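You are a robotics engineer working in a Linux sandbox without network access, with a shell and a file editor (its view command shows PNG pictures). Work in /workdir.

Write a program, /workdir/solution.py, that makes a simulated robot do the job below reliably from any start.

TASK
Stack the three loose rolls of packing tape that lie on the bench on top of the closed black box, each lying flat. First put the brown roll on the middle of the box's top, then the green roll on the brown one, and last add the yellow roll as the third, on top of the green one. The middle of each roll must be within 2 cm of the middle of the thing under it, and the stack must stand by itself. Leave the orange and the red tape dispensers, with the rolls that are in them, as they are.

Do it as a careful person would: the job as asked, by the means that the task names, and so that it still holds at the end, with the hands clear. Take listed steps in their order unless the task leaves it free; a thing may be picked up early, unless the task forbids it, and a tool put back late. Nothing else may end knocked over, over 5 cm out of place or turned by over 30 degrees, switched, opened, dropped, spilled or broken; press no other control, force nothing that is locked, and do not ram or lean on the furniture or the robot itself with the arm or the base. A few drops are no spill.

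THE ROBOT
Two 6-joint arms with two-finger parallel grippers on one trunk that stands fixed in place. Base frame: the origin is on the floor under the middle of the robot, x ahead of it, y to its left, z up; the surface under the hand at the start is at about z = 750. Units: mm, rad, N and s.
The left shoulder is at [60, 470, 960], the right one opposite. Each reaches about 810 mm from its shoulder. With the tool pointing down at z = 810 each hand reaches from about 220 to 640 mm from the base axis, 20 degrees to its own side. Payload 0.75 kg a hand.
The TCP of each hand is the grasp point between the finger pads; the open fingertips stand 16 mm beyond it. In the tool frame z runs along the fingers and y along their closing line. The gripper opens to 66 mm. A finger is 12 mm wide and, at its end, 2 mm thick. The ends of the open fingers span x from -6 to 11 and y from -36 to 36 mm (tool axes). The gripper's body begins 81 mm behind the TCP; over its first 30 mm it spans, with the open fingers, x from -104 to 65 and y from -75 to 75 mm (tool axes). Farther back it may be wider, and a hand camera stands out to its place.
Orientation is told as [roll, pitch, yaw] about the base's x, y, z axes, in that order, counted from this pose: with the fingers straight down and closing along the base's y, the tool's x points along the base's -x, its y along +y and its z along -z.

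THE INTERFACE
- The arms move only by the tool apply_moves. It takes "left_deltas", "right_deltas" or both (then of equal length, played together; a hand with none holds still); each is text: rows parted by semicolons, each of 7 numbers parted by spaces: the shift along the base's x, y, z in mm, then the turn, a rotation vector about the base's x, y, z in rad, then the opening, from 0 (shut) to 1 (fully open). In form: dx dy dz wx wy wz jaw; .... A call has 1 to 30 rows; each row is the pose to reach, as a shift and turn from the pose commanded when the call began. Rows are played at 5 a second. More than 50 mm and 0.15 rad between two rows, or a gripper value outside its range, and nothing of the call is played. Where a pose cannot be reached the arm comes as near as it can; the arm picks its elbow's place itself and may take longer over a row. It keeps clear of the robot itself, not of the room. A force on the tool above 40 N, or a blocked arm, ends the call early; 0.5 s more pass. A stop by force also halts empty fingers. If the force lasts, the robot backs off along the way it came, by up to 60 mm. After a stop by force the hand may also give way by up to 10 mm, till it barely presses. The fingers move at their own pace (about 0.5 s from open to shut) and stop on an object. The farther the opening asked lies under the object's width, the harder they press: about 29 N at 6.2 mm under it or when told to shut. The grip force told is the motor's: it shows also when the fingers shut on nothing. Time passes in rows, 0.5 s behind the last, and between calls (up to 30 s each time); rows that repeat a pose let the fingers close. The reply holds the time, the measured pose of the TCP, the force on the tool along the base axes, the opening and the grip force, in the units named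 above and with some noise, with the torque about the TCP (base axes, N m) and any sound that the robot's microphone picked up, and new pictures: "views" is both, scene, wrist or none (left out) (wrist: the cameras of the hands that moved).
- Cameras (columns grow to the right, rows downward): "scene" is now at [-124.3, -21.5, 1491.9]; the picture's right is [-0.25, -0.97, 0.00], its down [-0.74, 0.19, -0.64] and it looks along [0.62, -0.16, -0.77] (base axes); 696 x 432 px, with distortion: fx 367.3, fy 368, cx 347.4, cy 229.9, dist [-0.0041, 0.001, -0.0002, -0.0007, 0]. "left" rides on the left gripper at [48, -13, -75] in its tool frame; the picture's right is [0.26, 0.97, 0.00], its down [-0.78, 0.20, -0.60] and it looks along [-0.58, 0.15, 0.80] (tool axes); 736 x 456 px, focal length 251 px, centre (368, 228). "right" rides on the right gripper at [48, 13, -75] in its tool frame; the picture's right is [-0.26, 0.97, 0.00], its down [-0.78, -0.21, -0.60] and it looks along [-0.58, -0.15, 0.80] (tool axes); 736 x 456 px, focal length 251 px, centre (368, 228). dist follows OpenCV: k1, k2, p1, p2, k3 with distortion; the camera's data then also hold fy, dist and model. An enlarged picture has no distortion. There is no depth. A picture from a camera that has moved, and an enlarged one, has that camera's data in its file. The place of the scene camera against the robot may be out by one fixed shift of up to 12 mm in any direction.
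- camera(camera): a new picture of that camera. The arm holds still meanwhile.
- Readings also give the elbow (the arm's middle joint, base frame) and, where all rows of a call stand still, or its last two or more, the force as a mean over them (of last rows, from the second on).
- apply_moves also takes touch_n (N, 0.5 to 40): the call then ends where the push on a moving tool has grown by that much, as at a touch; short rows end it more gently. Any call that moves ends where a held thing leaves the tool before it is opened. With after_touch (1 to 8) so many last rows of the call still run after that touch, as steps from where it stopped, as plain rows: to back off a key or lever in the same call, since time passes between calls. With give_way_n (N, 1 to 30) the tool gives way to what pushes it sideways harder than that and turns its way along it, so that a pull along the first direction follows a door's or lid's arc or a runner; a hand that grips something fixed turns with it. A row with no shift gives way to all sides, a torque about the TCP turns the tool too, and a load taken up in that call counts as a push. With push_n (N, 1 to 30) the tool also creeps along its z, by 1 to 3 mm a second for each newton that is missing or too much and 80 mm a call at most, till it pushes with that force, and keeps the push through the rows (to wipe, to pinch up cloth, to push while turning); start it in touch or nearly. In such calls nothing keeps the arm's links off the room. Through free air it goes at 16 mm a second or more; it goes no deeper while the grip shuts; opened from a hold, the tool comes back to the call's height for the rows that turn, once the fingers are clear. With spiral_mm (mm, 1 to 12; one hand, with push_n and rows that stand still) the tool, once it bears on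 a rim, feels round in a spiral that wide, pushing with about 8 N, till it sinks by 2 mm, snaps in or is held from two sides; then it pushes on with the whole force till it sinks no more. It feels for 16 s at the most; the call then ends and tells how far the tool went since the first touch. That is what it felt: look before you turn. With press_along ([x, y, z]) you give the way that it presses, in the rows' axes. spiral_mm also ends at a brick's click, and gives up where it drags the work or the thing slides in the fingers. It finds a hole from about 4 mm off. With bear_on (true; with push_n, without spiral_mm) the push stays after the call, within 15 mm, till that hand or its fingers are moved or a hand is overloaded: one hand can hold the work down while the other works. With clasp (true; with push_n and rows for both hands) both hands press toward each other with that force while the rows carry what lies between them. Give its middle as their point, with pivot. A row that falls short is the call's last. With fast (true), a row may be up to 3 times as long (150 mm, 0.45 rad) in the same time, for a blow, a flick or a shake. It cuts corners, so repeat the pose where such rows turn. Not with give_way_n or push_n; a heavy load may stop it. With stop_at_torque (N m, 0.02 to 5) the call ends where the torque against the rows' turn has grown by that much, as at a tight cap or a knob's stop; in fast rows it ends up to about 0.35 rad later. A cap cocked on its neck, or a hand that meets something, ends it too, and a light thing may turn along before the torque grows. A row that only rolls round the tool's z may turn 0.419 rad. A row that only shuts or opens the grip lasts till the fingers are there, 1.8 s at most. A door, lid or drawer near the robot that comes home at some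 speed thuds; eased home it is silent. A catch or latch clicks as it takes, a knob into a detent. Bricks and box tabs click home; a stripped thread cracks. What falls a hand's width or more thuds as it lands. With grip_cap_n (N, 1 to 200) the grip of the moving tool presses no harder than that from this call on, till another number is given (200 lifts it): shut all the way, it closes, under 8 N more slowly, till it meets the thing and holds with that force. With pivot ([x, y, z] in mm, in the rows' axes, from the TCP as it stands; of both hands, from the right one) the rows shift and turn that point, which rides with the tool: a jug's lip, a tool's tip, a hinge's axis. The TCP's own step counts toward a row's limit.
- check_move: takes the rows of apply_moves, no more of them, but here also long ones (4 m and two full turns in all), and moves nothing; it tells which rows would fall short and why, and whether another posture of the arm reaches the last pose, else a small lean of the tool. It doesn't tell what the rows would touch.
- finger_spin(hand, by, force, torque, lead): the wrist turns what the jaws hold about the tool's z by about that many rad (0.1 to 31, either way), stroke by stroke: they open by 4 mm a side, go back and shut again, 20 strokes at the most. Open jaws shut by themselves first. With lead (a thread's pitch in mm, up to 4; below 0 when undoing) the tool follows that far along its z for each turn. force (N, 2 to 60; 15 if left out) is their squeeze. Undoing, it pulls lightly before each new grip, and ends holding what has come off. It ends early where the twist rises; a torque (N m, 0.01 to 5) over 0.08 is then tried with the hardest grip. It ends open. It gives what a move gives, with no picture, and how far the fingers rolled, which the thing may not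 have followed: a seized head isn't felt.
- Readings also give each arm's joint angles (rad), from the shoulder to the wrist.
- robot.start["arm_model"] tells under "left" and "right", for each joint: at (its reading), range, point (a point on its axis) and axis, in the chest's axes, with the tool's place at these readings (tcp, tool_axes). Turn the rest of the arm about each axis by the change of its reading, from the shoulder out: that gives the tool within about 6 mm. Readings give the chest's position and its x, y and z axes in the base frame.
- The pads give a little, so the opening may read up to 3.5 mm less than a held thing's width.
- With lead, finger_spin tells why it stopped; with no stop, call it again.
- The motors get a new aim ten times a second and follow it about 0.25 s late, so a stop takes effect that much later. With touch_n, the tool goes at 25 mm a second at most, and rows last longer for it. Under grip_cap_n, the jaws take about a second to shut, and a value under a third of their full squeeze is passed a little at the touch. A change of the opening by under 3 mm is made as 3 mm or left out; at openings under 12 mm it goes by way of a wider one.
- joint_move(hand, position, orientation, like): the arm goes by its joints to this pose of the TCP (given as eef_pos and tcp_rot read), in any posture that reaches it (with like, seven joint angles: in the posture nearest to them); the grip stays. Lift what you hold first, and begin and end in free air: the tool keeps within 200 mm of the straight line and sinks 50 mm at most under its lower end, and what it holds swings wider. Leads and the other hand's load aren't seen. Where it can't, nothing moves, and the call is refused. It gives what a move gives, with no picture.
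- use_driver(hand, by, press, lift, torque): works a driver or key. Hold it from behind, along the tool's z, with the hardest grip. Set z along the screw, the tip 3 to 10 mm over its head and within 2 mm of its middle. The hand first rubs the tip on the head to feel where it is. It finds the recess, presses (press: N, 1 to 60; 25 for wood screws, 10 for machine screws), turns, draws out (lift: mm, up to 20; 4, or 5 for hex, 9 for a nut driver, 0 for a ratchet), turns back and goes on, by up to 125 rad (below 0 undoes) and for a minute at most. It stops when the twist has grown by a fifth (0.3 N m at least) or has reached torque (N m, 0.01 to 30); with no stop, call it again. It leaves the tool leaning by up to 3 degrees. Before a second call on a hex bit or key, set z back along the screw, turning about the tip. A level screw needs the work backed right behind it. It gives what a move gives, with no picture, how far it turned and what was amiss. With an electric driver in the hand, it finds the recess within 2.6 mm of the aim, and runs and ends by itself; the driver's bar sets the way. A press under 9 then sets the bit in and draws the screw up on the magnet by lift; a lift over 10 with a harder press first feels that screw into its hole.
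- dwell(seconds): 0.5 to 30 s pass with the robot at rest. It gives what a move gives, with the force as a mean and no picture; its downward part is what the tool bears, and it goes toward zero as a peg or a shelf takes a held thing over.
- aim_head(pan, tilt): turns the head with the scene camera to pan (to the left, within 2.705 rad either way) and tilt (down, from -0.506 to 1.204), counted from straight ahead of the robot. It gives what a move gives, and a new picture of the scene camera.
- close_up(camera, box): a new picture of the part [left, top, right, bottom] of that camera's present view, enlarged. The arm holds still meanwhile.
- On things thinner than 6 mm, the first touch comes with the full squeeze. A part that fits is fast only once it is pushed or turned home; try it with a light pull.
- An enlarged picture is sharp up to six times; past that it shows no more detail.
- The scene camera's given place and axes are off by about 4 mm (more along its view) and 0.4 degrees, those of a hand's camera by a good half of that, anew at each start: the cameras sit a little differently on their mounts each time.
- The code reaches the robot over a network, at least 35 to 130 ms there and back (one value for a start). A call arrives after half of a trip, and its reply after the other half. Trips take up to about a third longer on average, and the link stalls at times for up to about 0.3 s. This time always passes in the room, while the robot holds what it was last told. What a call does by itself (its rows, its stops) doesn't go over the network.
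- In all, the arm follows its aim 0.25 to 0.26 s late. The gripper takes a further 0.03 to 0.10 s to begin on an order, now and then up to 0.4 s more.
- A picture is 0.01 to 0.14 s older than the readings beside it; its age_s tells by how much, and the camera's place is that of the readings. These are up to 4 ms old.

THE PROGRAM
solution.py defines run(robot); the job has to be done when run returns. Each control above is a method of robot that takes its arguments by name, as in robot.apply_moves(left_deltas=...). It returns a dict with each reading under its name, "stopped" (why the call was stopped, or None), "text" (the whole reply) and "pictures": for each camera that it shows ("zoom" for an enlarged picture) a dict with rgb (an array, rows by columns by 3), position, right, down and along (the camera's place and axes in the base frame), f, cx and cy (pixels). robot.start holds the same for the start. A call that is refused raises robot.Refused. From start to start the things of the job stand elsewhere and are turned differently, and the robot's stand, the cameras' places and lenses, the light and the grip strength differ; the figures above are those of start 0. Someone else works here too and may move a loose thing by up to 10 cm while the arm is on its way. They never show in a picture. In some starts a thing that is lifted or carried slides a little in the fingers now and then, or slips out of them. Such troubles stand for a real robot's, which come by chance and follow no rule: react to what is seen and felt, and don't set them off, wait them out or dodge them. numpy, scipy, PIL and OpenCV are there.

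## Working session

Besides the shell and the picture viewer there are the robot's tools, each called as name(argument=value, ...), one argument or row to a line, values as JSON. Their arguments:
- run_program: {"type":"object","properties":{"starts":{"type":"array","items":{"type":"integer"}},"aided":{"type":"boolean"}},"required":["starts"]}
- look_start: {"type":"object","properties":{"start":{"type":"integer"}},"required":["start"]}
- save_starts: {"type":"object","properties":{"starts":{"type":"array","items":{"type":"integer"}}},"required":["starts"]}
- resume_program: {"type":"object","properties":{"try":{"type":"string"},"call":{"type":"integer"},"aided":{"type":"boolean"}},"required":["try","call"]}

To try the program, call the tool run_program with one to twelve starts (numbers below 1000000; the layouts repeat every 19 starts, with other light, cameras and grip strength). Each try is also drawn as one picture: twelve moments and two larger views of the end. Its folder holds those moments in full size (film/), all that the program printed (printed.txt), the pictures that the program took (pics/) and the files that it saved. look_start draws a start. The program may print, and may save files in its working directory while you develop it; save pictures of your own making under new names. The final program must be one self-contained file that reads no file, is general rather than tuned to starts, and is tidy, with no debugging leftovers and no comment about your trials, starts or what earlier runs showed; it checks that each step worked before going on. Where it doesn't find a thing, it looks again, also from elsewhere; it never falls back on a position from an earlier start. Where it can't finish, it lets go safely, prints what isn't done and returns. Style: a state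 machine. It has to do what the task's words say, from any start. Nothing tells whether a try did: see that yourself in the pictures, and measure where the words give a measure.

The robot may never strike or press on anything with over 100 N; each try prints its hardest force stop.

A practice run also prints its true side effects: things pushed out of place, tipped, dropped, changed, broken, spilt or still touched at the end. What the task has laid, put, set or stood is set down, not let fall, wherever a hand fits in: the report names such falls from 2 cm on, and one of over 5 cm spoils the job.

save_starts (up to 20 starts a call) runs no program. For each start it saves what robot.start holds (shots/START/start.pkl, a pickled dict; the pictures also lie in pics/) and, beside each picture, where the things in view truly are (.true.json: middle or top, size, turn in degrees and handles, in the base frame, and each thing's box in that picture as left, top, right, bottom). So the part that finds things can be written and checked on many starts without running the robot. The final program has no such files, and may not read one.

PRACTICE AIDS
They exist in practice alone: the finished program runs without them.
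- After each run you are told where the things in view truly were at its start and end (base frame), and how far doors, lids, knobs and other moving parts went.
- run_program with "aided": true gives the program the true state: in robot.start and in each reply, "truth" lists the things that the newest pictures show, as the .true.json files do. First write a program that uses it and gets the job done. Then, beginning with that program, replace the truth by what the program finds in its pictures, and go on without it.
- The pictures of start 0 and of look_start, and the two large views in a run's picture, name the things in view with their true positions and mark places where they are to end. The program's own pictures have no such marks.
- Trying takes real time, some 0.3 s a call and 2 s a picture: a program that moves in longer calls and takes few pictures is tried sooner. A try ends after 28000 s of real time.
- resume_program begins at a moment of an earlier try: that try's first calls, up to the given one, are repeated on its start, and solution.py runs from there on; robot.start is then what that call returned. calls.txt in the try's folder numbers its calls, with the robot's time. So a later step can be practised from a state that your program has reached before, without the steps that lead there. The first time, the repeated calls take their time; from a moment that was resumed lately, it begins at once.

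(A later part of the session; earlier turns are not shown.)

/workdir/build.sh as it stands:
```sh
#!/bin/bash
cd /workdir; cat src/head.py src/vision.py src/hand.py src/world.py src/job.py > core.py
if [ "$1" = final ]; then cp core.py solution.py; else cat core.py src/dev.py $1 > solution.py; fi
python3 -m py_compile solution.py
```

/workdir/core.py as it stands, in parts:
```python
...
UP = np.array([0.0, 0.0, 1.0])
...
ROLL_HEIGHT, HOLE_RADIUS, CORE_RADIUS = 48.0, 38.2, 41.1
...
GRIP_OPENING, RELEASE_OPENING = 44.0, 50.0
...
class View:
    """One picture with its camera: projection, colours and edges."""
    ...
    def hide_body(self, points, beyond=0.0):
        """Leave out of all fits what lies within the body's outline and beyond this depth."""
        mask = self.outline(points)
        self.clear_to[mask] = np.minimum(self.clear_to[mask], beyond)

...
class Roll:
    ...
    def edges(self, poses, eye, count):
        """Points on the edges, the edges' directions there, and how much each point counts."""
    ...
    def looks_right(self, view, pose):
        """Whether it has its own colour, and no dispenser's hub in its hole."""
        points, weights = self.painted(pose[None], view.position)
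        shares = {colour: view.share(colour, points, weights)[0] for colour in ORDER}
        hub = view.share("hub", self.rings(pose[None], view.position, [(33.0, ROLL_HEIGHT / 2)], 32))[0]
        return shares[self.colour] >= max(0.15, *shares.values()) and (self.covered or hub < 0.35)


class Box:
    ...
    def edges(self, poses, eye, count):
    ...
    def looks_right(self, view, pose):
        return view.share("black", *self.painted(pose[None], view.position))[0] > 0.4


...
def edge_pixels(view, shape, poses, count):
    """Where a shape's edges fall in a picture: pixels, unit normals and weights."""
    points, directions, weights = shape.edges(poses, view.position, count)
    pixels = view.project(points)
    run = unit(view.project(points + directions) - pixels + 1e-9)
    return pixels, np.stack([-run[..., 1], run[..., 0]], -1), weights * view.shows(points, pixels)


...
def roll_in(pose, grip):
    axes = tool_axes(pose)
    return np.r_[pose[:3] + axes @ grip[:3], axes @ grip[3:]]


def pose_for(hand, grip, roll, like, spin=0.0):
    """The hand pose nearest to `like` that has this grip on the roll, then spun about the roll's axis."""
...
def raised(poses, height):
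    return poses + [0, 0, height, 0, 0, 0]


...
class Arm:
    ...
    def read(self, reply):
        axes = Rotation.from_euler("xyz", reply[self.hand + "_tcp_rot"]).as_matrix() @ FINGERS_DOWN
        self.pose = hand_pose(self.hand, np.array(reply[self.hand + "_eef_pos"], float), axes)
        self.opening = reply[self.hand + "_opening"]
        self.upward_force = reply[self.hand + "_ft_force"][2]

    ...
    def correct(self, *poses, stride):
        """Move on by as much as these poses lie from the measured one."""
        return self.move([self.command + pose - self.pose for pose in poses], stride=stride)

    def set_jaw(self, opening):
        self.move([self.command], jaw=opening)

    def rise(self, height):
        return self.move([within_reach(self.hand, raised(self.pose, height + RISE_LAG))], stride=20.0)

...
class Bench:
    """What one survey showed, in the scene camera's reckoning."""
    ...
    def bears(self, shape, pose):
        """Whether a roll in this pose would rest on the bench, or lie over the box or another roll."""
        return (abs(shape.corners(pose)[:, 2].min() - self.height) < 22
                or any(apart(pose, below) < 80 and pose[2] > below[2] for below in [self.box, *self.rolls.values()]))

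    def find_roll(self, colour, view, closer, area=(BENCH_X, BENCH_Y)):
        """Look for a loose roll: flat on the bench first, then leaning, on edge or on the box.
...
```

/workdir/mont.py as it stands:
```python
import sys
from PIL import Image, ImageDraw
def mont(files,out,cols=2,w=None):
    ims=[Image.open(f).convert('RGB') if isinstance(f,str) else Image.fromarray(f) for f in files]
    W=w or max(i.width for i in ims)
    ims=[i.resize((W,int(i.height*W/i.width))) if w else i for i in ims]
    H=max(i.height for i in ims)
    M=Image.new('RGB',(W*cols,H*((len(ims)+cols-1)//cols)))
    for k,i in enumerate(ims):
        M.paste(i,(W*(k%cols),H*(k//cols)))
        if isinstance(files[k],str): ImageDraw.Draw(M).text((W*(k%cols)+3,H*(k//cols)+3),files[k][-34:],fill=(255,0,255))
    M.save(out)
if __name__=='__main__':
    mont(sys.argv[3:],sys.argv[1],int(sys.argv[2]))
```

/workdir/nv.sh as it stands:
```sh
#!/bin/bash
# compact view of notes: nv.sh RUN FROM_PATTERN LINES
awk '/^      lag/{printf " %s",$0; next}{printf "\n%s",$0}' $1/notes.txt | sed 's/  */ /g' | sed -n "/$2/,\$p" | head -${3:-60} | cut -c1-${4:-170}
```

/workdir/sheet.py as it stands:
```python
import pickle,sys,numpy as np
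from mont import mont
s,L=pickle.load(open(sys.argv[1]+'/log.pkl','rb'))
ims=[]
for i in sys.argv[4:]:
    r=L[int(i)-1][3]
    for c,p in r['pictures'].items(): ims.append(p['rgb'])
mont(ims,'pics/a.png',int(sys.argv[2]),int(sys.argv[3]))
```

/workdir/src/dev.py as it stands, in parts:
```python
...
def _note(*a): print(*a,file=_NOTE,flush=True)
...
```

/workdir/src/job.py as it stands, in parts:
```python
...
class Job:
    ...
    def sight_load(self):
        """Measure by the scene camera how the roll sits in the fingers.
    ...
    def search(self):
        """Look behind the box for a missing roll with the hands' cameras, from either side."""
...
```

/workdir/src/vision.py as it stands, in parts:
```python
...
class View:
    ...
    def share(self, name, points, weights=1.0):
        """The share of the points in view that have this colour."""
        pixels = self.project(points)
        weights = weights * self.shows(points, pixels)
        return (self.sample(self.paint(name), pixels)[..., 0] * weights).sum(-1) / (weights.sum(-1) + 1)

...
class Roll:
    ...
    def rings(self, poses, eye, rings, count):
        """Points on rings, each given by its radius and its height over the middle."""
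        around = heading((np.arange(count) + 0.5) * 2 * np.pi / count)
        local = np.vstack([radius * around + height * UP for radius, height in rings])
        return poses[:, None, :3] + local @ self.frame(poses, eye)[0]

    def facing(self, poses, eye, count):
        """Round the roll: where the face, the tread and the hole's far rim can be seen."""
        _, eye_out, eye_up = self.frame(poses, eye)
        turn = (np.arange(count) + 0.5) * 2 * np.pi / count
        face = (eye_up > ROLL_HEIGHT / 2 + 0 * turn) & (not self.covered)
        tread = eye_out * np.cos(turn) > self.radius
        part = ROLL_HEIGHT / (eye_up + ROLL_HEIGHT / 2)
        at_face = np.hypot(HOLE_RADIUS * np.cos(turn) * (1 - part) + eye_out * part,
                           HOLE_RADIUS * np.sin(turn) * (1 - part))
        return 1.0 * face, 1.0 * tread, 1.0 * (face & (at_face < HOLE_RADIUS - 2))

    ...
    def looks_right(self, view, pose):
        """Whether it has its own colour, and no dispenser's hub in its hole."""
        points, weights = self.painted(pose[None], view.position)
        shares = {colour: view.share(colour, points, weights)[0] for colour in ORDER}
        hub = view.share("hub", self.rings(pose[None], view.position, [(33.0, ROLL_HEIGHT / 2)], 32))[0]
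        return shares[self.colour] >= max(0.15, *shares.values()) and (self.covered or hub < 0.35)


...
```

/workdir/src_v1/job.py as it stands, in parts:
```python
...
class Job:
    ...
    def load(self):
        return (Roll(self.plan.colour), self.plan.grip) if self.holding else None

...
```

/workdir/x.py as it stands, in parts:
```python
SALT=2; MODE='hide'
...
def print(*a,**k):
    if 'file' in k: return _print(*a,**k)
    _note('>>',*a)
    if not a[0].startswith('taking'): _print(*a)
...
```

```bash
cd /workdir; grep -n "did not come to rest in its seat" runs/017_start29/notes.txt; awk '/^      lag/{printf " %s",$0; next}{printf "\n%s",$0}' runs/017_start29/notes.txt | sed 's/  */ /g' | grep -B32 -A22 "did not come to rest in its seat" | cut -c1-170
```

```text
295:>> the green roll did not come to rest in its seat
 149 see yellow scn [ 586.7 -192.6 769.5] [-0. -0.] d14 s0.76 err [ 6.7 7.4 -4.5] true [ 580. -200. 774.] tilt 0
SEARCH
 155 move r t236.5 [ 427. -246. 1047.] F [2. 1. 8.] o 66.0 lag 7
 156 see green cam [ 382.1 -223.7 776.8] [-0.02 -0.01] d3 s0.77 err [2.1 6.3 2.8] true [ 380. -230. 774.] tilt 0
 157 move r t240.4 [ 302. -459. 1056.] F [12. -1. 6.] o 66.0 lag 3
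CHOOSE
>> taking the green roll with the right hand
APPROACH right cost 13.7 grip [ 2.5 45.75 4. -0. 0. -1. ] pick [ 368.73 -267.58 780.14 0.01 -0.02 -0.35]
 158 move r t243.8 [ 368. -270. 885.] F [3. 0. 6.] o 43.9 lag 6
 159 see green cam [ 381.7 -226.4 774.6] [-0.01 -0.01] d3 s0.76 err [1.7 3.6 0.6] true [ 380. -230. 774.] tilt 0
 160 move r t245.6 [ 368. -270. 831.] F [2. 2. 6.] o 43.9 lag 8
 161 see green cam [ 381.4 -226.4 774.5] [-0.02 -0.01] d0 s0.71 err [1.4 3.6 0.5] true [ 380. -230. 774.] tilt 0
TAKE
 162 move r t248.2 [ 367. -270. 778.] F [3. 2. 7.] o 43.9 lag 8
 163 see green cam [ 380.8 -226.9 774.1] [-0.01 -0.01] d1 s0.57 err [0.8 3.1 0.1] true [ 380. -230. 774.] tilt 0
 164 move r t249.9 [ 366. -270. 777.] F [5. 2. 8.] o 14.0 lag 7
LIFT
 165 move r t251.3 [ 360. -275. 805.] F [ 3. 2. -12.] o 14.0 lag -9
CARRY
 166 move r t255.3 [ 392. -123. 957.] F [3. 2. 5.] o 14.0 lag 6
ALIGN
 167 see green scn [378.6 -74.6 954. ] [ 0.01 -0. ] d4 s0.71 err [2.6 8.4 1. ] true [376. -83. 953.] tilt 0
 167 see brown* scn [374.1 -77.4 873. ] [ 0. -0.] d1 s0.66 err [ 4.1 9.6 -1. ] true [370. -87. 874.] tilt 0
LOWER
 168 move r t257.6 [ 387. -126. 928.] F [3. 3. 5.] o 14.0 lag 5
 169 see green scn [373.7 -77.6 925. ] [ 0.01 -0. ] d0 s0.71 err [2.7 8.4 0. ] true [371. -86. 925.] tilt 0
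 170 move r t259.3 [ 387. -125. 924.] F [ 2. 2. -1.] o 14.3 stopped in row 4 (right hand): the force on the tool passed its limit at 40 N (the readings are from after the
 171 see green scn [370.8 -78.6 928.6] [0.12 0.02] d9 s0.67 err [ 3.8 8.4 -1.4] true [367. -87. 930.] tilt 7
 172 move r t261.7 [ 391. -123. 917.] F [10. 13. 8.] o 14.3 lag 4
 173 see green scn [373.9 -77. 920.8] [ 0.01 -0.01] d1 s0.72 err [ 3.9 9. -1.2] true [370. -86. 922.] tilt 0
 173 see brown* scn [380.7 -54.6 873. ] [ 0.01 -0. ] d24 s0.22 NOTRIGHT LOW err [ 10.7 31.4 -49. ] true [370. -86. 922.] tilt 0
 174 move r t263.6 [ 391. -124. 954.] F [ -0. -1. -11.] o 14.3 lag -15
>> the green roll did not come to rest in its seat
CLEAR_VIEW
 175 move r t267.4 [ 305. -459. 1060.] F [13. 0. 5.] o 14.0 lag 7
SURVEY
 177 see black scn [375.2 -75.8 847. ] [0.14] d1 s0.80 err [ 5.2 9.2 -3. ] true [370. -85. 850.] tilt 0
 177 see yellow scn [ 392.4 -140.9 960.8] [ 0.03 -0.01] d17 s0.27 LOW err [-108.6 142.1 159.8] true [ 501. -283. 801.] tilt 90
 178 see brown scn [201. 47.9 803.9] [ 0.89 -0.01] d1 s0.52 err [-300. 330.9 2.9] true [ 501. -283. 801.] tilt 90
 179 see yellow scn [ 588. -192.6 769.6] [-0. -0.] d14 s0.75 err [ 7. 7.4 -4.4] true [ 581. -200. 774.] tilt 0
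CHOOSE
SET_ASIDE
CARRY
 180 move r t277.5 [ 393. -254. 809.] F [3. 3. 5.] o 14.0 lag 11
ALIGN
 181 see green scn [ 357.2 -222.1 802.4] [-0.01 0. ] d10 s0.68 err [2.2 9.9 0.4] true [ 355. -232. 802.] tilt 1
LOWER
 182 move r t279.6 [ 392. -255. 782.] F [2. 3. 4.] o 14.0 lag 10
 183 see green scn [ 356. -222.6 775.6] [-0. 0.01] d1 s0.72 err [2. 9.4 0.6] true [ 354. -232. 775.] tilt 1
 184 move r t281.9 [ 393. -254. 780.] F [-5. -1. 17.] o 14.0 lag 17
 185 see green scn [ 356.6 -222.3 774.3] [ 0.01 -0. ] d0 s0.71 err [2.6 9.7 0.3] true [ 354. -232. 774.] tilt 0
RELEASE
 186 move r t284.4 [ 393. -255. 780.] F [-2. -1. -1.] o 49.9 lag 17
 187 move r t286.2 [ 388. -257. 847.] F [ -2. -0. -10.] o 49.9 lag -4
CLEAR_VIEW
```

```bash
cd /workdir; python3 sheet.py runs/017_start29 3 500 169 171 173 176 178 $(awk '/see brown cam/&&$1>190{print $1; exit}' runs/017_start29/notes.txt)
```

```text
(no output)
```

View /workdir/pics/a.png

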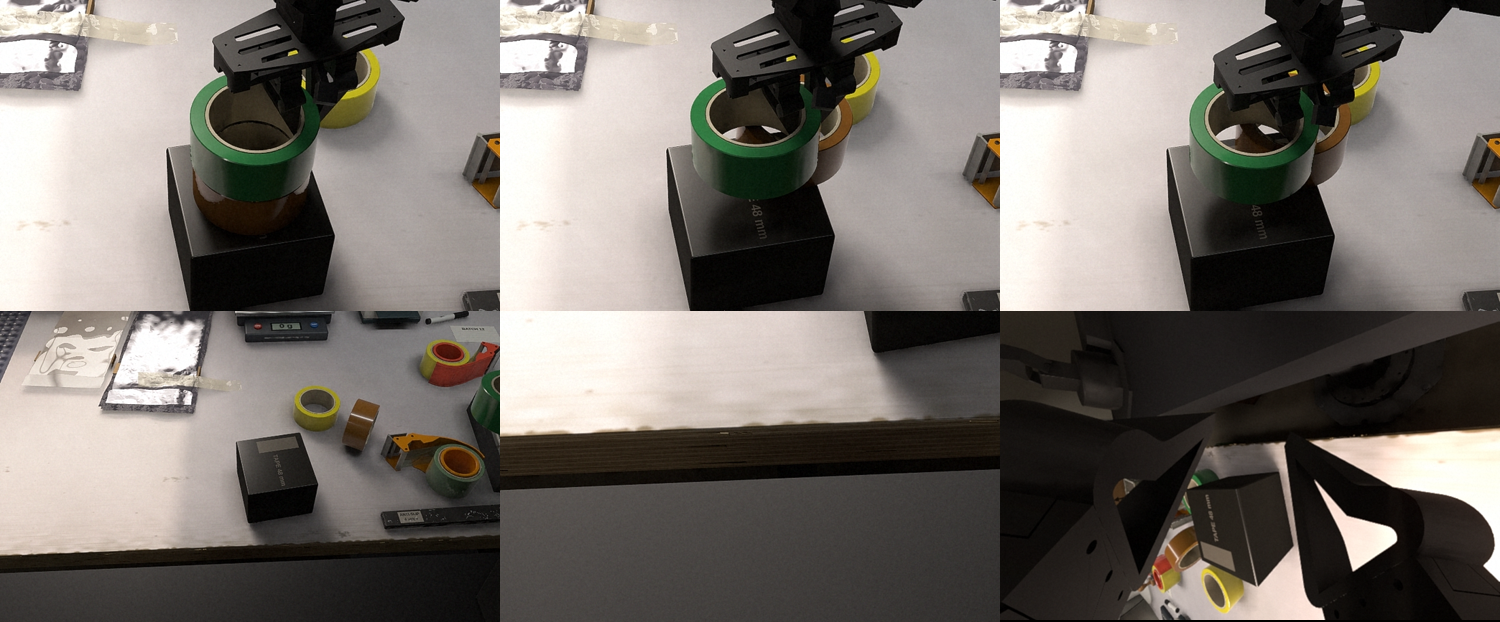

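```bash
cd /workdir; cat > tfind.py <<'E'
import pickle,sys,numpy as np, core as C
np.set_printoptions(suppress=True,precision=2,linewidth=200)
s,L=pickle.load(open('runs/017_start29/log.pkl','rb'))
sc=[e for e in L if e[0]=='aim_head'][0][3]['pictures']['scene']
v=C.View(L[175][3]['pictures']['zoom'],C.View(sc).white)
v.hide_body(np.array([[x,y,C.PLATE_Z] for x in (0,C.PLATE_X+5) for y in (-550,550)]),0)
b=C.Bench(v.position,np.array([375.2,-75.8,847,0.14]),{},0)
f0=C.fit
def f(view,shape,guess,spread,tries=2000):
    p,s=f0(view,shape,guess,spread,tries); px,n,w=C.edge_pixels(view,shape,p[None],72); w0=shape.edges(p[None],view.position,72)[2]
    print(guess,p,round(s,2),shape.looks_right(view,p),b.bears(shape,p),'seen',round(w.sum()/w0.sum(),2),round(w.sum())); return p,s
C.fit=f
print(b.find_roll('brown',v,lambda _:v),b.rolls)
E
python3 tfind.py
```

```text
[ 554. -280.  771.    0.    0.    1.] [ 549.93 -280.88  769.3    -0.01    0.01    1.  ] 0.21 True True seen 1.0 278
[ 494. -292.  771.    0.    0.    1.] [ 492.29 -292.26  769.52    0.01   -0.02    1.  ] 0.14 True True seen 1.0 278
[ 518. -262.  771.    0.    0.    1.] [ 513.82 -261.78  766.54    0.02   -0.      1.  ] 0.19 True True seen 1.0 278
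[ 548. -316.  771.    0.    0.    1.] [ 551.05 -309.53  771.7     0.04   -0.01    1.  ] 0.15 True True seen 1.0 277
[ 400.   -430.    787.14    0.06   -0.34    0.94] [ 392.81 -452.91  771.71    0.05   -0.04    1.  ] 0.65 False True seen 1.0 277
[ 540.   -270.    787.14    0.32   -0.12    0.94] [ 528.76 -271.23  793.83    0.27   -0.12    0.96] 0.26 True True seen 1.0 268
[ 420.   -430.    798.4     0.61   -0.22    0.76] [ 426.71 -416.41  801.42    0.69   -0.2     0.7 ] 0.7 False True seen 1.0 268
[ 390.   -480.    798.4     0.49   -0.41    0.76] [ 391.2  -478.48  800.58    0.52   -0.44    0.73] 0.48 True True seen 0.84 224
[200.    50.   803.61   0.89   0.     0.45] [200.96  50.57 804.45   0.89  -0.01   0.45] 0.56 True True seen 0.49 42
[200.     0.   803.61   0.89   0.     0.45] [200.74  -0.19 804.62   0.89  -0.01   0.46] 0.85 True True seen 0.84 224
[ 500.   -270.    798.3    -0.5    -0.87    0.  ] [ 504.51 -274.46  798.56   -0.5    -0.87   -0.01] 0.68 True True seen 1.0 268
[ 530.   -290.    798.3    -0.5    -0.87    0.  ] [ 517.11 -277.96  783.36   -0.46   -0.89   -0.03] 0.76 True True seen 1.0 268
[200.74  -0.19 804.62   0.89  -0.01   0.46] [200.91  -1.17 804.63   0.89  -0.01   0.46] 0.84 True True seen 0.84 224
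True {'brown': array([200.91,  -1.17, 804.63,   0.89,  -0.01,   0.46])}
```

```bash
cd /workdir; cat > sub.py <<'E'
def sub(p,pairs):
    s=open(p).read()
    for a,b in pairs:
        if isinstance(a,tuple): a=s[s.index(a[0]):s.index(a[1])]
        assert s.count(a)==1,(p,a)
        s=s.replace(a,b)
    open(p,'w').write(s)
E
python3 - <<'E'
from sub import sub
sub('src/vision.py',[
('"""Round the roll: where the face, the tread and the hole\'s far rim can be seen."""','"""Round the roll: how well the face, the tread and the hole\'s far rim can be seen."""'),
("        face = (eye_up > ROLL_HEIGHT / 2 + 0 * turn) & (not self.covered)\n",
 "        slant = (eye_up - ROLL_HEIGHT / 2) / np.hypot(eye_out, eye_up)\n        face = np.clip(slant / 0.4, 0, 1) * np.full(count, not self.covered)\n"),
("return 1.0 * face, 1.0 * tread, 1.0 * (face & (at_face < HOLE_RADIUS - 2))","return face, 1.0 * tread, face * (at_face < HOLE_RADIUS - 2)"),
('''"""Whether it has its own colour, and no dispenser's hub in its hole."""''','''"""Whether it has its own colour, which ends at its flanks, and no dispenser's hub in its hole."""'''),
('''        return shares[self.colour] >= max(0.15, *shares.values()) and (self.covered or hub < 0.35)
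''','''        beside = self.rings(pose[None], view.position, product(self.radius + np.array([15, 25]), (-12, 0, 12)), 2)[0]
        beyond = min(view.share(self.colour, beside[side::2]) for side in (0, 1))
        return shares[self.colour] >= max(0.15, *shares.values()) and beyond < 0.5 and (self.covered or hub < 0.35)
''')])
E
cat > kick.py <<'E'
_K={'n':0}
_print=print
def print(*a,**k):
    if 'file' in k: return _print(*a,**k)
    _note('>>',*a)
def _rolls():
    T=[t for t in _ST['T'] if t['name']=='tape roll']
    g=min(T,key=lambda t:abs(t['centre'][2]-930)); b=min([t for t in T if t is not g],key=lambda t:abs(t['centre'][2]-874))
    return np.array(g['centre']),np.array(b['centre']),g,b
def _tl(t): return min(t['tilt'],180-t['tilt'])
def _HOOK(job,n):
    if not(n=='lower' and job.plan.level==1): return
    arm=job.arm; rng=_K.setdefault('g',np.random.default_rng(SALT+int(np.asarray(job.robot.start['pictures']['scene']['rgb']).sum())%2**31)); y0=arm.pose[5]
    def go(gap,stride,spin=0.,off=0.):
        g,b,_,_=_rolls(); d=b+[0,0,48+gap]-g+off
        r=roll_in(arm.pose,job.plan.grip); goal=np.r_[r[:3]+d,UP]
        return arm.correct(pose_for(arm.hand,job.plan.grip,goal,arm.pose,spin),stride=stride)
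    while _K['n']<CYCLES:
        _K['n']+=1; job.setbacks=0
        off=np.r_[rng.normal(size=2)*1.3,0]
        go(22,15,y0+rng.uniform(-.25,.25)-arm.pose[5],off); go(9,6,0.,off)
        g0,b0,G,B=_rolls(); ok=True; F=0
        for _ in range(4):
            g,b,G,B=_rolls()
            if g[2]-b[2]-48<=(0 if MODE=='touch' else 5): break
            ok=go(-2 if MODE=='touch' else 2.5,2,0.,off); F=max(F,arm.upward_force)
            if not ok or np.linalg.norm(_rolls()[1]-b0)>3: break
        g,b,G,B=_rolls(); gap=g[2]-b[2]-48; extra=''
        if MODE=='drop' and ok:
            arm.set_jaw(RELEASE_OPENING); g1,b,G,B=_rolls(); extra=f'slid {np.linalg.norm((g1-g)[:2]):.0f}'
            ok=np.linalg.norm((g1-g)[:2])<5 and _tl(G)<2
        moved=np.linalg.norm(b-b0); kick=not ok or moved>3 or _tl(G)>2
        _note('CYCLE',_K['n'],'KICK' if kick else 'ok',f'moved {moved:.0f} gap {gap:.0f} F {F:.0f} tilt {_tl(G)} off',g0[:2]-b0[:2],'yaw',G.get('turn_degrees',G.get('yaw')),B.get('turn_degrees',B.get('yaw')),extra)
        if MODE=='drop' and arm.jaw>0:
            if np.linalg.norm((g1-g)[:2])>10 or moved>10: return
            arm.correct(raised(arm.pose,-gap-1),stride=3); arm.set_jaw(0)
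            if np.linalg.norm(_rolls()[1]-b)>3: _note('CYCLE regrip kick'); kick=True
        arm.rise(14)
        if kick:
            if np.linalg.norm(_rolls()[1]-b0)>8: break
        if kick or _K['n']%10==0: job.sight_load()
    go(22,10) if np.linalg.norm(_rolls()[1]-b0)<8 else None
    job.sight_load()
E
sed -i "s/    if not(n=='lower' and job.plan.level==1): return/    if not(n=='lower' and job.plan.level==1) or _K['n']>=CYCLES: return/" kick.py
(echo "SALT=2; MODE='touch'; CYCLES=100"; cat kick.py) > x.py; ./build.sh x.py; python3 tfind.py | tail -9; python3 - <<'E'
import pickle
s,L=pickle.load(open('/workdir/runs/017_start29/log.pkl','rb'))
print([t for t in L[168][3]['truth'] if t['name']=='tape roll'])
E
```

```text
[ 540.   -270.    787.14    0.32   -0.12    0.94] [ 531.15 -272.23  793.16    0.24   -0.11    0.96] 0.27 True True seen 1.0 268
[ 410.   -420.    798.4     0.64    0.      0.76] [ 405.12 -421.11  796.49    0.73   -0.11    0.67] 0.37 False True seen 1.0 91
[ 390.   -480.    798.4     0.61   -0.22    0.76] [ 384.53 -480.27  797.48    0.67   -0.32    0.67] 0.32 False True seen 0.76 66
[200.    40.   803.61   0.89   0.     0.45] [200.49  41.09 804.39   0.9   -0.01   0.44] 0.58 True True seen 0.48 41
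[200.   -10.   803.61   0.89   0.     0.45] [200.43 -10.23 804.09   0.89  -0.01   0.45] 0.55 True True seen 0.47 40
[ 500.   -270.    798.3    -0.5    -0.87    0.  ] [ 504.05 -274.59  799.06   -0.49   -0.87   -0.01] 0.68 True True seen 1.0 108
[ 530.   -290.    798.3     0.5     0.87    0.  ] [ 512.89 -278.52  790.18    0.5     0.87    0.  ] 0.67 True True seen 1.0 110
[ 504.05 -274.59  799.06   -0.49   -0.87   -0.01] [ 505.07 -275.06  798.03   -0.49   -0.87   -0.  ] 0.68 True True seen 1.0 108
True {'brown': array([ 505.07, -275.06,  798.03,    0.49,    0.87,    0.  ])}
[{'name': 'tape roll', 'centre': [370.0, -87.0, 874.0], 'size': [107.0, 101.0, 48.0], 'yaw': -55.0, 'tilt': 0, 'foot_top_z': [850.0, 898.0]}, {'name': 'tape roll', 'centre': [371.0, -86.0, 925.0], 'size': [111.0, 105.0, 48.0], 'yaw': -51.0, 'tilt': 0, 'foot_top_z': [900.0, 949.0]}, {'name': 'tape roll', 'centre': [580.0, -200.0, 774.0], 'size': [107.0, 101.0, 48.0], 'yaw': -90.0, 'tilt': 0, 'foot_top_z': [750.0, 798.0]}]
```

```bash
cd /workdir; python3 - <<'E'
from sub import sub
sub('src/vision.py',[("return shares[self.colour] >= max(0.15, *shares.values()) and beyond < 0.5 and (self.covered or hub < 0.35)","return shares[self.colour] >= max(0.15, 2 * beyond, *shares.values()) and (self.covered or hub < 0.35)")])
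E
./build.sh x.py; python3 tfind.py | tail -6
```

```text
[200.    40.   803.61   0.89   0.     0.45] [200.49  41.09 804.39   0.9   -0.01   0.44] 0.58 True True seen 0.48 41
[200.   -10.   803.61   0.89   0.     0.45] [200.43 -10.23 804.09   0.89  -0.01   0.45] 0.55 True True seen 0.47 40
[ 500.   -270.    798.3    -0.5    -0.87    0.  ] [ 504.05 -274.59  799.06   -0.49   -0.87   -0.01] 0.68 True True seen 1.0 108
[ 530.   -290.    798.3     0.5     0.87    0.  ] [ 512.89 -278.52  790.18    0.5     0.87    0.  ] 0.67 True True seen 1.0 110
[ 504.05 -274.59  799.06   -0.49   -0.87   -0.01] [ 505.07 -275.06  798.03   -0.49   -0.87   -0.  ] 0.68 True True seen 1.0 108
True {'brown': array([ 505.07, -275.06,  798.03,    0.49,    0.87,    0.  ])}
```

run_program(
  starts=[29,20],
  aided=true,
)

```text
start 29: the program ran to its end; ended at 976 s after 672 calls; force stops 0; side effects: none; picture: runs/018_start29/film.png
truly, at the start (base frame, mm): tape roll middle [390.0, 140.0, 774.0], turned -90.0 degrees; tape box middle [369.0, -79.0, 800.0], turned -175.0 degrees; tape roll middle [380.0, -230.0, 774.0], turned -90.0 degrees; tape roll middle [580.0, -200.0, 774.0], turned -90.0 degrees; tape dispenser middle [403.0, -417.0, 783.0], turned 3.0 degrees; tape dispenser middle [724.0, -585.0, 783.0], turned -142.0 degrees; green tape roll middle [381.0, -452.0, 784.0], turned to -0.0 degrees (shut 0.0, open 360.0); anti-slip strip pack middle [292.0, -415.0, 757.0], turned -89.0 degrees; used tape strip middle [693.0, 96.0, 768.0], its own corners [[713.0, -29.0, 750.0], [708.0, 222.0, 791.0], [670.0, 221.0, 777.0], [675.0, -30.0, 750.0]], 100% lying open; shoe box middle [462.0, -607.0, 790.0], turned -90.0 degrees; stretch film roll middle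 [525.0, -619.0, 776.0], turned -120.0 degrees
truly, at the end (base frame, mm): tape roll middle [370.0, -80.0, 874.0], turned -89.0 degrees; tape box middle [369.0, -79.0, 800.0], turned -175.0 degrees; tape roll middle [373.0, -81.0, 922.0], turned -117.0 degrees; tape roll middle [373.0, -81.0, 970.0], turned -41.0 degrees; tape dispenser middle [403.0, -417.0, 783.0], turned 3.0 degrees; tape dispenser middle [724.0, -585.0, 783.0], turned -142.0 degrees; green tape roll middle [381.0, -452.0, 784.0], turned to -0.0 degrees (shut 0.0, open 360.0); anti-slip strip pack middle [292.0, -415.0, 757.0], turned -89.0 degrees; shoe box middle [462.0, -607.0, 790.0], turned -90.0 degrees; stretch film roll middle [525.0, -619.0, 776.0], turned -120.0 degrees
truly, parts that move: green tape roll turns from 0 (shut) to 360 (open) degrees: -0 at the start, -0 to -0 on the way, -0 at the end; yellow tape roll turns from 0 (shut) to 360 (open) degrees: -0 at the start, -0 to -0 on the way, -0 at the end; tare key slides from 0 (shut) to 3 (open) mm: -0 at the start, -0 to -0 on the way, -0 at the end; scale power key slides from 0 (shut) to 3 (open) mm: -0 at the start, -0 to -0 on the way, -0 at the end; printer power key slides from 0 (shut) to 3 (open) mm: -0 at the start, -0 to -0 on the way, -0 at the end

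start 20: the program ran to its end; ended at 753 s after 499 calls; force stops 0; side effects: none; picture: runs/018_start20/film.png
truly, at the start (base frame, mm): tape roll middle [340.0, 140.0, 774.0], turned -90.0 degrees; tape box middle [315.0, -56.0, 800.0], turned 158.0 degrees; tape roll middle [330.0, -230.0, 774.0], turned -90.0 degrees; tape roll middle [530.0, -200.0, 774.0], turned -90.0 degrees; tape dispenser middle [376.0, -377.0, 783.0], turned 89.0 degrees; tape dispenser middle [631.0, -374.0, 783.0], turned -63.0 degrees; green tape roll middle [410.0, -401.0, 784.0], turned to -0.0 degrees (shut 0.0, open 360.0); anti-slip strip pack middle [242.0, -415.0, 757.0], turned -89.0 degrees; yellow tape roll middle [592.0, -367.0, 784.0], turned to -0.0 degrees (shut 0.0, open 360.0); used tape strip middle [643.0, 96.0, 768.0], its own corners [[663.0, -29.0, 750.0], [658.0, 222.0, 791.0], [620.0, 221.0, 777.0], [625.0, -30.0, 750.0]], 100% lying open; shoe box middle [412.0, -607.0, 790.0], turned -90.0 degrees; stretch film roll middle [475.0, -619.0, 776.0], turned -120.0 degrees
truly, at the end (base frame, mm): tape roll middle [225.0, -108.0, 801.0], turned 123.0 degrees; tape box middle [324.0, -52.0, 800.0], turned 156.0 degrees; tape roll middle [387.0, -229.0, 774.0], turned -102.0 degrees; tape roll middle [530.0, -200.0, 774.0], turned -90.0 degrees; tape dispenser middle [376.0, -377.0, 783.0], turned 89.0 degrees; tape dispenser middle [631.0, -374.0, 783.0], turned -63.0 degrees; green tape roll middle [410.0, -401.0, 784.0], turned to -0.0 degrees (shut 0.0, open 360.0); anti-slip strip pack middle [242.0, -415.0, 757.0], turned -89.0 degrees; shoe box middle [412.0, -607.0, 790.0], turned -90.0 degrees; stretch film roll middle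 [475.0, -619.0, 776.0], turned -120.0 degrees; yellow tape roll middle [592.0, -367.0, 784.0], turned to -0.0 degrees (shut 0.0, open 360.0)
truly, parts that move: green tape roll turns from 0 (shut) to 360 (open) degrees: -0 at the start, -0 to -0 on the way, -0 at the end; yellow tape roll turns from 0 (shut) to 360 (open) degrees: -0 at the start, -0 to -0 on the way, -0 at the end; tare key slides from 0 (shut) to 3 (open) mm: -0 at the start, -0 to -0 on the way, -0 at the end
```

```bash
cd /workdir; for d in runs/018_*; do echo $d $(grep -c "^CYCLE" $d/notes.txt); grep -E "KICK|^>>" $d/notes.txt | cut -c1-130; done; grep "^CYCLE" runs/018_start20/notes.txt | tail -8;  grep "^CYCLE" runs/018_start29/notes.txt | head -8
```

```text
runs/018_start20 73
>> taking the brown roll with the left hand
>> taking the green roll with the right hand
CYCLE 23 KICK moved 0 gap 3 F 1 tilt 3 off [1. 1.] yaw -98.0 -66.0 
CYCLE 72 KICK moved 8 gap 20 F 21 tilt 9 off [3. 1.] yaw -107.0 120.0 
CYCLE 73 KICK moved 9 gap 21 F 34 tilt 9 off [3. 1.] yaw -104.0 123.0 
>> the green roll did not come to rest in its seat
>> the brown roll no longer lies well in the stack
>> no safe grip on the brown roll is within reach
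>> no safe grip on the brown roll is within reach
>> no safe grip on the brown roll is within reach
>> no safe grip on the brown roll is within reach
>> not done: no safe grip on the brown roll is within reach; still to be stacked: brown, green, yellow
runs/018_start29 100
>> taking the brown roll with the left hand
>> taking the green roll with the right hand
CYCLE 98 KICK moved 23 gap 1 F 2 tilt 1 off [1. 2.] yaw -109.0 -97.0 
>> the green roll did not come to rest in its seat
>> the brown roll no longer lies well in the stack
>> taking the brown roll with the right hand
>> taking the green roll with the right hand
>> taking the yellow roll with the right hand
>> done; off the middle by brown 1 mm, green 3 mm, yellow 1 mm
CYCLE 66 ok moved 0 gap 0 F 17 tilt 0 off [0. 0.] yaw -89.0 -138.0 
CYCLE 67 ok moved 0 gap 0 F 4 tilt 1 off [-2.  2.] yaw -104.0 -138.0 
CYCLE 68 ok moved 0 gap 0 F 4 tilt 0 off [3. 2.] yaw -109.0 -138.0 
CYCLE 69 ok moved 0 gap 0 F 4 tilt 0 off [1. 3.] yaw -104.0 -138.0 
CYCLE 70 ok moved 0 gap 0 F 4 tilt 1 off [0. 3.] yaw -96.0 -146.0 
CYCLE 71 ok moved 3 gap 0 F 0 tilt 1 off [2. 2.] yaw -92.0 -146.0 
CYCLE 72 KICK moved 8 gap 20 F 21 tilt 9 off [3. 1.] yaw -107.0 120.0 
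CYCLE 73 KICK moved 9 gap 21 F 34 tilt 9 off [3. 1.] yaw -104.0 123.0 
CYCLE 1 ok moved 0 gap 2 F 2 tilt 0 off [-1.  1.] yaw -135.0 -71.0 
CYCLE 2 ok moved 0 gap 0 F 2 tilt 0 off [5. 3.] yaw -132.0 -71.0 
CYCLE 3 ok moved 0 gap 0 F 1 tilt 0 off [2. 5.] yaw -114.0 -71.0 
CYCLE 4 ok moved 0 gap 0 F 3 tilt 0 off [0. 1.] yaw -109.0 -71.0 
CYCLE 5 ok moved 0 gap 2 F 0 tilt 0 off [2. 5.] yaw -111.0 -71.0 
CYCLE 6 ok moved 0 gap 0 F 2 tilt 0 off [0. 0.] yaw -125.0 -71.0 
CYCLE 7 ok moved 0 gap 0 F 2 tilt 0 off [1. 2.] yaw -123.0 -71.0 
CYCLE 8 ok moved 0 gap 0 F 7 tilt 0 off [1. 2.] yaw -114.0 -71.0 
```

```bash
cd /workdir; python3 - <<'E'
import re,numpy as np
for d in ('018_start20','018_start29'):
    Y=[float(l.split()[-1]) for l in open(f'/workdir/runs/{d}/notes.txt') if l.startswith('CYCLE')]
    print(d,[(i+2,b-a) for i,(a,b) in enumerate(zip(Y,Y[1:])) if abs(b-a)>1])
E
(echo "SALT=2; MODE='drop'; CYCLES=100"; cat kick.py) > x.py; ./build.sh x.py
```

```text
018_start20 [(10, -2.0), (17, 2.0), (46, -70.0), (70, -8.0), (72, 266.0), (73, 3.0)]
018_start29 [(98, -26.0), (99, 8.0)]
```

run_program(
  starts=[29,20],
  aided=true,
)

```text
start 29: the program ran to its end; ended at 1167 s after 853 calls; force stops 0; side effects: none; picture: runs/019_start29/film.png
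truly, at the start (base frame, mm): tape roll middle [390.0, 140.0, 774.0], turned -90.0 degrees; tape box middle [369.0, -79.0, 800.0], turned -175.0 degrees; tape roll middle [380.0, -230.0, 774.0], turned -90.0 degrees; tape roll middle [580.0, -200.0, 774.0], turned -90.0 degrees; tape dispenser middle [403.0, -417.0, 783.0], turned 3.0 degrees; tape dispenser middle [724.0, -585.0, 783.0], turned -142.0 degrees; green tape roll middle [381.0, -452.0, 784.0], turned to -0.0 degrees (shut 0.0, open 360.0); anti-slip strip pack middle [292.0, -415.0, 757.0], turned -89.0 degrees; used tape strip middle [693.0, 96.0, 768.0], its own corners [[713.0, -29.0, 750.0], [708.0, 222.0, 791.0], [670.0, 221.0, 777.0], [675.0, -30.0, 750.0]], 100% lying open; shoe box middle [462.0, -607.0, 790.0], turned -90.0 degrees; stretch film roll middle [525.0, -619.0, 776.0], turned -120.0 degrees
truly, at the end (base frame, mm): tape roll middle [360.0, -71.0, 874.0], turned -76.0 degrees; tape box middle [363.0, -73.0, 800.0], turned -174.0 degrees; tape roll middle [364.0, -68.0, 922.0], turned -33.0 degrees; tape roll middle [361.0, -57.0, 970.0], turned -27.0 degrees; tape dispenser middle [403.0, -417.0, 783.0], turned 3.0 degrees; tape dispenser middle [724.0, -585.0, 783.0], turned -142.0 degrees; green tape roll middle [381.0, -452.0, 784.0], turned to -0.0 degrees (shut 0.0, open 360.0); anti-slip strip pack middle [292.0, -415.0, 757.0], turned -89.0 degrees; shoe box middle [462.0, -607.0, 790.0], turned -90.0 degrees; stretch film roll middle [525.0, -619.0, 776.0], turned -120.0 degrees
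truly, parts that move: green tape roll turns from 0 (shut) to 360 (open) degrees: -0 at the start, -0 to -0 on the way, -0 at the end; yellow tape roll turns from 0 (shut) to 360 (open) degrees: -0 at the start, -0 to -0 on the way, -0 at the end; tare key slides from 0 (shut) to 3 (open) mm: -0 at the start, -0 to -0 on the way, -0 at the end; scale power key slides from 0 (shut) to 3 (open) mm: -0 at the start, -0 to -0 on the way, -0 at the end; printer power key slides from 0 (shut) to 3 (open) mm: -0 at the start, -0 to -0 on the way, -0 at the end

start 20: the program ran to its end; ended at 1229 s after 900 calls; force stops 1, the hardest at 49 N; side effects: none; picture: runs/019_start20/film.png
truly, at the start (base frame, mm): tape roll middle [340.0, 140.0, 774.0], turned -90.0 degrees; tape box middle [315.0, -56.0, 800.0], turned 158.0 degrees; tape roll middle [330.0, -230.0, 774.0], turned -90.0 degrees; tape roll middle [530.0, -200.0, 774.0], turned -90.0 degrees; tape dispenser middle [376.0, -377.0, 783.0], turned 89.0 degrees; tape dispenser middle [631.0, -374.0, 783.0], turned -63.0 degrees; green tape roll middle [410.0, -401.0, 784.0], turned to -0.0 degrees (shut 0.0, open 360.0); anti-slip strip pack middle [242.0, -415.0, 757.0], turned -89.0 degrees; yellow tape roll middle [592.0, -367.0, 784.0], turned to -0.0 degrees (shut 0.0, open 360.0); used tape strip middle [643.0, 96.0, 768.0], its own corners [[663.0, -29.0, 750.0], [658.0, 222.0, 791.0], [620.0, 221.0, 777.0], [625.0, -30.0, 750.0]], 100% lying open; shoe box middle [412.0, -607.0, 790.0], turned -90.0 degrees; stretch film roll middle [475.0, -619.0, 776.0], turned -120.0 degrees
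truly, at the end (base frame, mm): tape roll middle [316.0, -57.0, 874.0], turned 9.0 degrees; tape box middle [315.0, -56.0, 800.0], turned 158.0 degrees; tape roll middle [318.0, -58.0, 922.0], turned -177.0 degrees; tape roll middle [318.0, -61.0, 970.0], turned -69.0 degrees; tape dispenser middle [376.0, -377.0, 783.0], turned 89.0 degrees; tape dispenser middle [631.0, -374.0, 783.0], turned -63.0 degrees; green tape roll middle [410.0, -401.0, 784.0], turned to -0.0 degrees (shut 0.0, open 360.0); anti-slip strip pack middle [242.0, -415.0, 757.0], turned -89.0 degrees; shoe box middle [412.0, -607.0, 790.0], turned -90.0 degrees; stretch film roll middle [475.0, -619.0, 776.0], turned -120.0 degrees; yellow tape roll middle [592.0, -367.0, 784.0], turned to -0.0 degrees (shut 0.0, open 360.0)
truly, parts that move: green tape roll turns from 0 (shut) to 360 (open) degrees: -0 at the start, -0 to -0 on the way, -0 at the end; yellow tape roll turns from 0 (shut) to 360 (open) degrees: -0 at the start, -0 to -0 on the way, -0 at the end; tare key slides from 0 (shut) to 3 (open) mm: -0 at the start, -0 to -0 on the way, -0 at the end; scale power key slides from 0 (shut) to 3 (open) mm: -0 at the start, -0 to -0 on the way, -0 at the end; printer power key slides from 0 (shut) to 3 (open) mm: -0 at the start, -0 to -0 on the way, -0 at the end
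```

```bash
cd /workdir; for d in runs/019_*; do echo $d $(grep -c "^CYCLE [0-9]" $d/notes.txt); grep -E "KICK|kick|^>>" $d/notes.txt | cut -c1-130; done; python3 - <<'E'
import re,numpy as np
for d in ('019_start20','019_start29'):
    L=[l for l in open(f'/workdir/runs/{d}/notes.txt') if re.match(r'CYCLE \d',l)]
    Y=[float(l.split()[-3]) for l in L]
    print(d,[(i+2,b-a) for i,(a,b) in enumerate(zip(Y,Y[1:])) if abs(b-a)>1])
    print('gap',np.bincount([max(0,int(re.search(r'gap (\S+)',l)[1])) for l in L]),'slid',np.bincount([int(l.split()[-1]) for l in L if 'slid' in l]))
E
```

```text
runs/019_start20 100
>> taking the brown roll with the left hand
>> taking the green roll with the right hand
CYCLE regrip kick
>> the green roll did not come to rest in its seat
>> the brown roll no longer lies well in the stack
>> taking the brown roll with the left hand
>> taking the green roll with the right hand
CYCLE 50 KICK moved 5 gap 0 F 7 tilt 0 off [2. 1.] yaw -100.0 33.0 slid 0
>> the green roll slipped out of the fingers
>> the brown roll no longer lies well in the stack
>> taking the green roll with the right hand
>> the hand was stopped while carrying the green roll
>> taking the brown roll with the left hand
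>> taking the green roll with the right hand
>> taking the yellow roll with the right hand
>> done; off the middle by brown 1 mm, green 3 mm, yellow 3 mm
runs/019_start29 100
>> taking the brown roll with the left hand
>> taking the green roll with the right hand
CYCLE regrip kick
>> the green roll did not come to rest in its seat
CYCLE 25 KICK moved 1 gap 7 F 1 tilt 0 off [ 0. -1.] yaw -130.0 -86.0 slid 9
>> the green roll slipped out of the fingers
>> the brown roll no longer lies well in the stack
>> taking the green roll with the right hand
>> taking the brown roll with the right hand
>> taking the green roll with the right hand
>> the green roll no longer lies well in the stack
>> taking the green roll with the right hand
>> taking the yellow roll with the right hand
>> done; off the middle by brown 4 mm, green 4 mm, yellow 11 mm
019_start20 [(18, 12.0), (31, 59.0)]
gap [56  7  7 12 10  2  2  2  2] slid [69 30  1]
019_start29 [(20, -14.0)]
gap [64  0  9 11  6  9  0  1] slid [75 23  1  0  0  0  0  0  0  1]
```

```bash
cd /workdir; ./nv.sh runs/019_start20 '^CYCLE 4 ' 28 130; echo; awk '/^      lag/{printf " %s",$0; next}{printf "\n%s",$0}' runs/019_start29/notes.txt | sed 's/  */ /g' | tail -24 | cut -c1-150
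```

```text
CYCLE 4 ok moved 0 gap 3 F 0 tilt 0 off [ 1. -1.] yaw -91.0 -40.0 slid 1
 70 move r t100.8 [351. -80. 932.] F [2. 2. 7.] o 49.9 lag 3
 71 move r t102.0 [351. -80. 932.] F [1. 1. 2.] o 14.4 lag 2
 72 move r t103.2 [351. -83. 945.] F [-6. -7. -7.] o 14.4 lag -13
 73 move r t104.8 [339. -93. 947.] F [13. 16. -2.] o 14.4 lag -18
 74 move r t106.0 [338. -95. 939.] F [12. 17. -1.] o 14.4 lag -18
 75 move r t107.5 [339. -94. 938.] F [ 9. 13. 0.] o 14.4 lag -13
 76 move r t108.9 [339. -96. 934.] F [ 9. 13. 0.] o 14.4 lag -12
 77 move r t110.1 [339. -96. 934.] F [ 3. 5. -2.] o 50.3 lag -12
CYCLE 5 ok moved 0 gap 3 F 0 tilt 0 off [-2. -1.] yaw -114.0 -39.0 slid 2
 78 move r t111.3 [339. -95. 934.] F [5. 7. 2.] o 50.3 lag -7
 79 move r t112.9 [339. -95. 933.] F [ 3. 4. -0.] o 14.0 lag -9
 80 move r t113.9 [338. -96. 945.] F [-5. -5. -9.] o 14.0 lag -14
 81 move r t115.2 [346. -90. 967.] F [-12. -14. -6.] o 14.0 lag -3
 82 move r t117.0 [347. -89. 947.] F [1. 1. 4.] o 14.0 lag 2
 83 move r t119.0 [346. -91. 935.] F [0. 2. 4.] o 14.0 lag 2
 84 move r t120.2 [346. -91. 935.] F [0. 0. 4.] o 49.9 lag 2
CYCLE 6 ok moved 0 gap 2 F 4 tilt 0 off [2. 0.] yaw -105.0 -39.0 slid 1
 85 move r t121.2 [346. -90. 934.] F [0. 0. 5.] o 49.9 lag 4
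 86 move r t122.6 [347. -91. 933.] F [1. 1. 2.] o 14.0 lag 3
 87 move r t123.8 [345. -93. 944.] F [-3. -5. -8.] o 14.0 lag -15
 88 move r t125.0 [342. -93. 953.] F [13. 18. -0.] o 14.0 lag -17
 89 move r t126.3 [339. -97. 942.] F [14. 16. -2.] o 14.0 lag -17
 90 move r t127.9 [340. -96. 940.] F [10. 13. -1.] o 14.0 lag -12
 91 move r t129.3 [338. -96. 937.] F [ 4. 4. -1.] o 14.0 lag -10
 92 move r t130.5 [338. -95. 937.] F [4. 7. 0.] o 49.9 lag -10
CYCLE 7 ok moved 0 gap 4 F 0 tilt 0 off [ 0. -2.] yaw -117.0 -39.0 slid 0
 93 move r t131.7 [339. -94. 936.] F [7. 9. 3.] o 49.9 lag -6

 843 move r t1153.7 [384. -79. 976.] F [10. 11. 11.] o 12.2 lag -37
ALIGN
 844 see yellow scn [358.2 -40. 969.3] [ 0.01 -0.01] d8 s0.74 err [ 3.2 9. -0.7] true [355. -49. 970.] tilt 1
 844 see green* scn [365.9 -59.7 921.6] [ 0.01 -0. ] d1 s0.56 err [1.9 8.3 0.6] true [364. -68. 921.] tilt 0
 845 move r t1155.9 [391. -97. 981.] F [ 5. 7. -6.] o 12.0 lag -56
 846 see yellow scn [362.8 -58.4 975. ] [0.01 0.02] d3 s0.77 err [1.8 8.6 1. ] true [361. -67. 974.] tilt 1
 846 see green* scn [366.4 -60. 921.5] [ 0.01 -0. ] d1 s0.54 err [ 2.4 8. -0.5] true [364. -68. 922.] tilt 0
LOWER
 847 move r t1158.2 [395. -98. 977.] F [13. 17. 2.] o 12.0 lag -51
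 848 see yellow scn [367.5 -59.2 971.7] [-0. 0.] d0 s0.73 err [1.5 8.8 1.7] true [366. -68. 970.] tilt 0
 848 see green* scn [366.5 -59.9 921.7] [ 0.01 -0. ] d1 s0.57 err [ 2.5 8.1 -0.3] true [364. -68. 922.] tilt 0
RELEASE
 849 move r t1160.0 [395. -98. 980.] F [12. 15. 2.] o 49.9 lag -49
 850 move r t1161.2 [ 392. -78. 1002.] F [13. 16. 3.] o 49.9 lag -50
CLEAR_VIEW
 851 move r t1165.8 [ 296. -439. 1021.] F [8. 1. 7.] o 49.9 lag -32
SURVEY
 853 see black scn [365.9 -63. 851.2] [0.1] d2 s0.61 err [ 2.9 10. 1.2] true [363. -73. 850.] tilt 0
 853 see yellow scn [364.1 -48.6 969.4] [0.01 0. ] d4 s0.84 err [ 3.1 8.4 -0.6] true [361. -57. 970.] tilt 0
 853 see green* scn [366.9 -59.1 921.2] [-0. 0.] d11 s0.57 err [ 2.9 8.9 -0.8] true [364. -68. 922.] tilt 0
 853 see brown* scn [363.9 -61.8 873.3] [-0. -0.] d4 s0.50 err [ 3.9 9.2 -0.7] true [360. -71. 874.] tilt 0
CHOOSE
FINISH
>> done; off the middle by brown 4 mm, green 4 mm, yellow 11 mm
```

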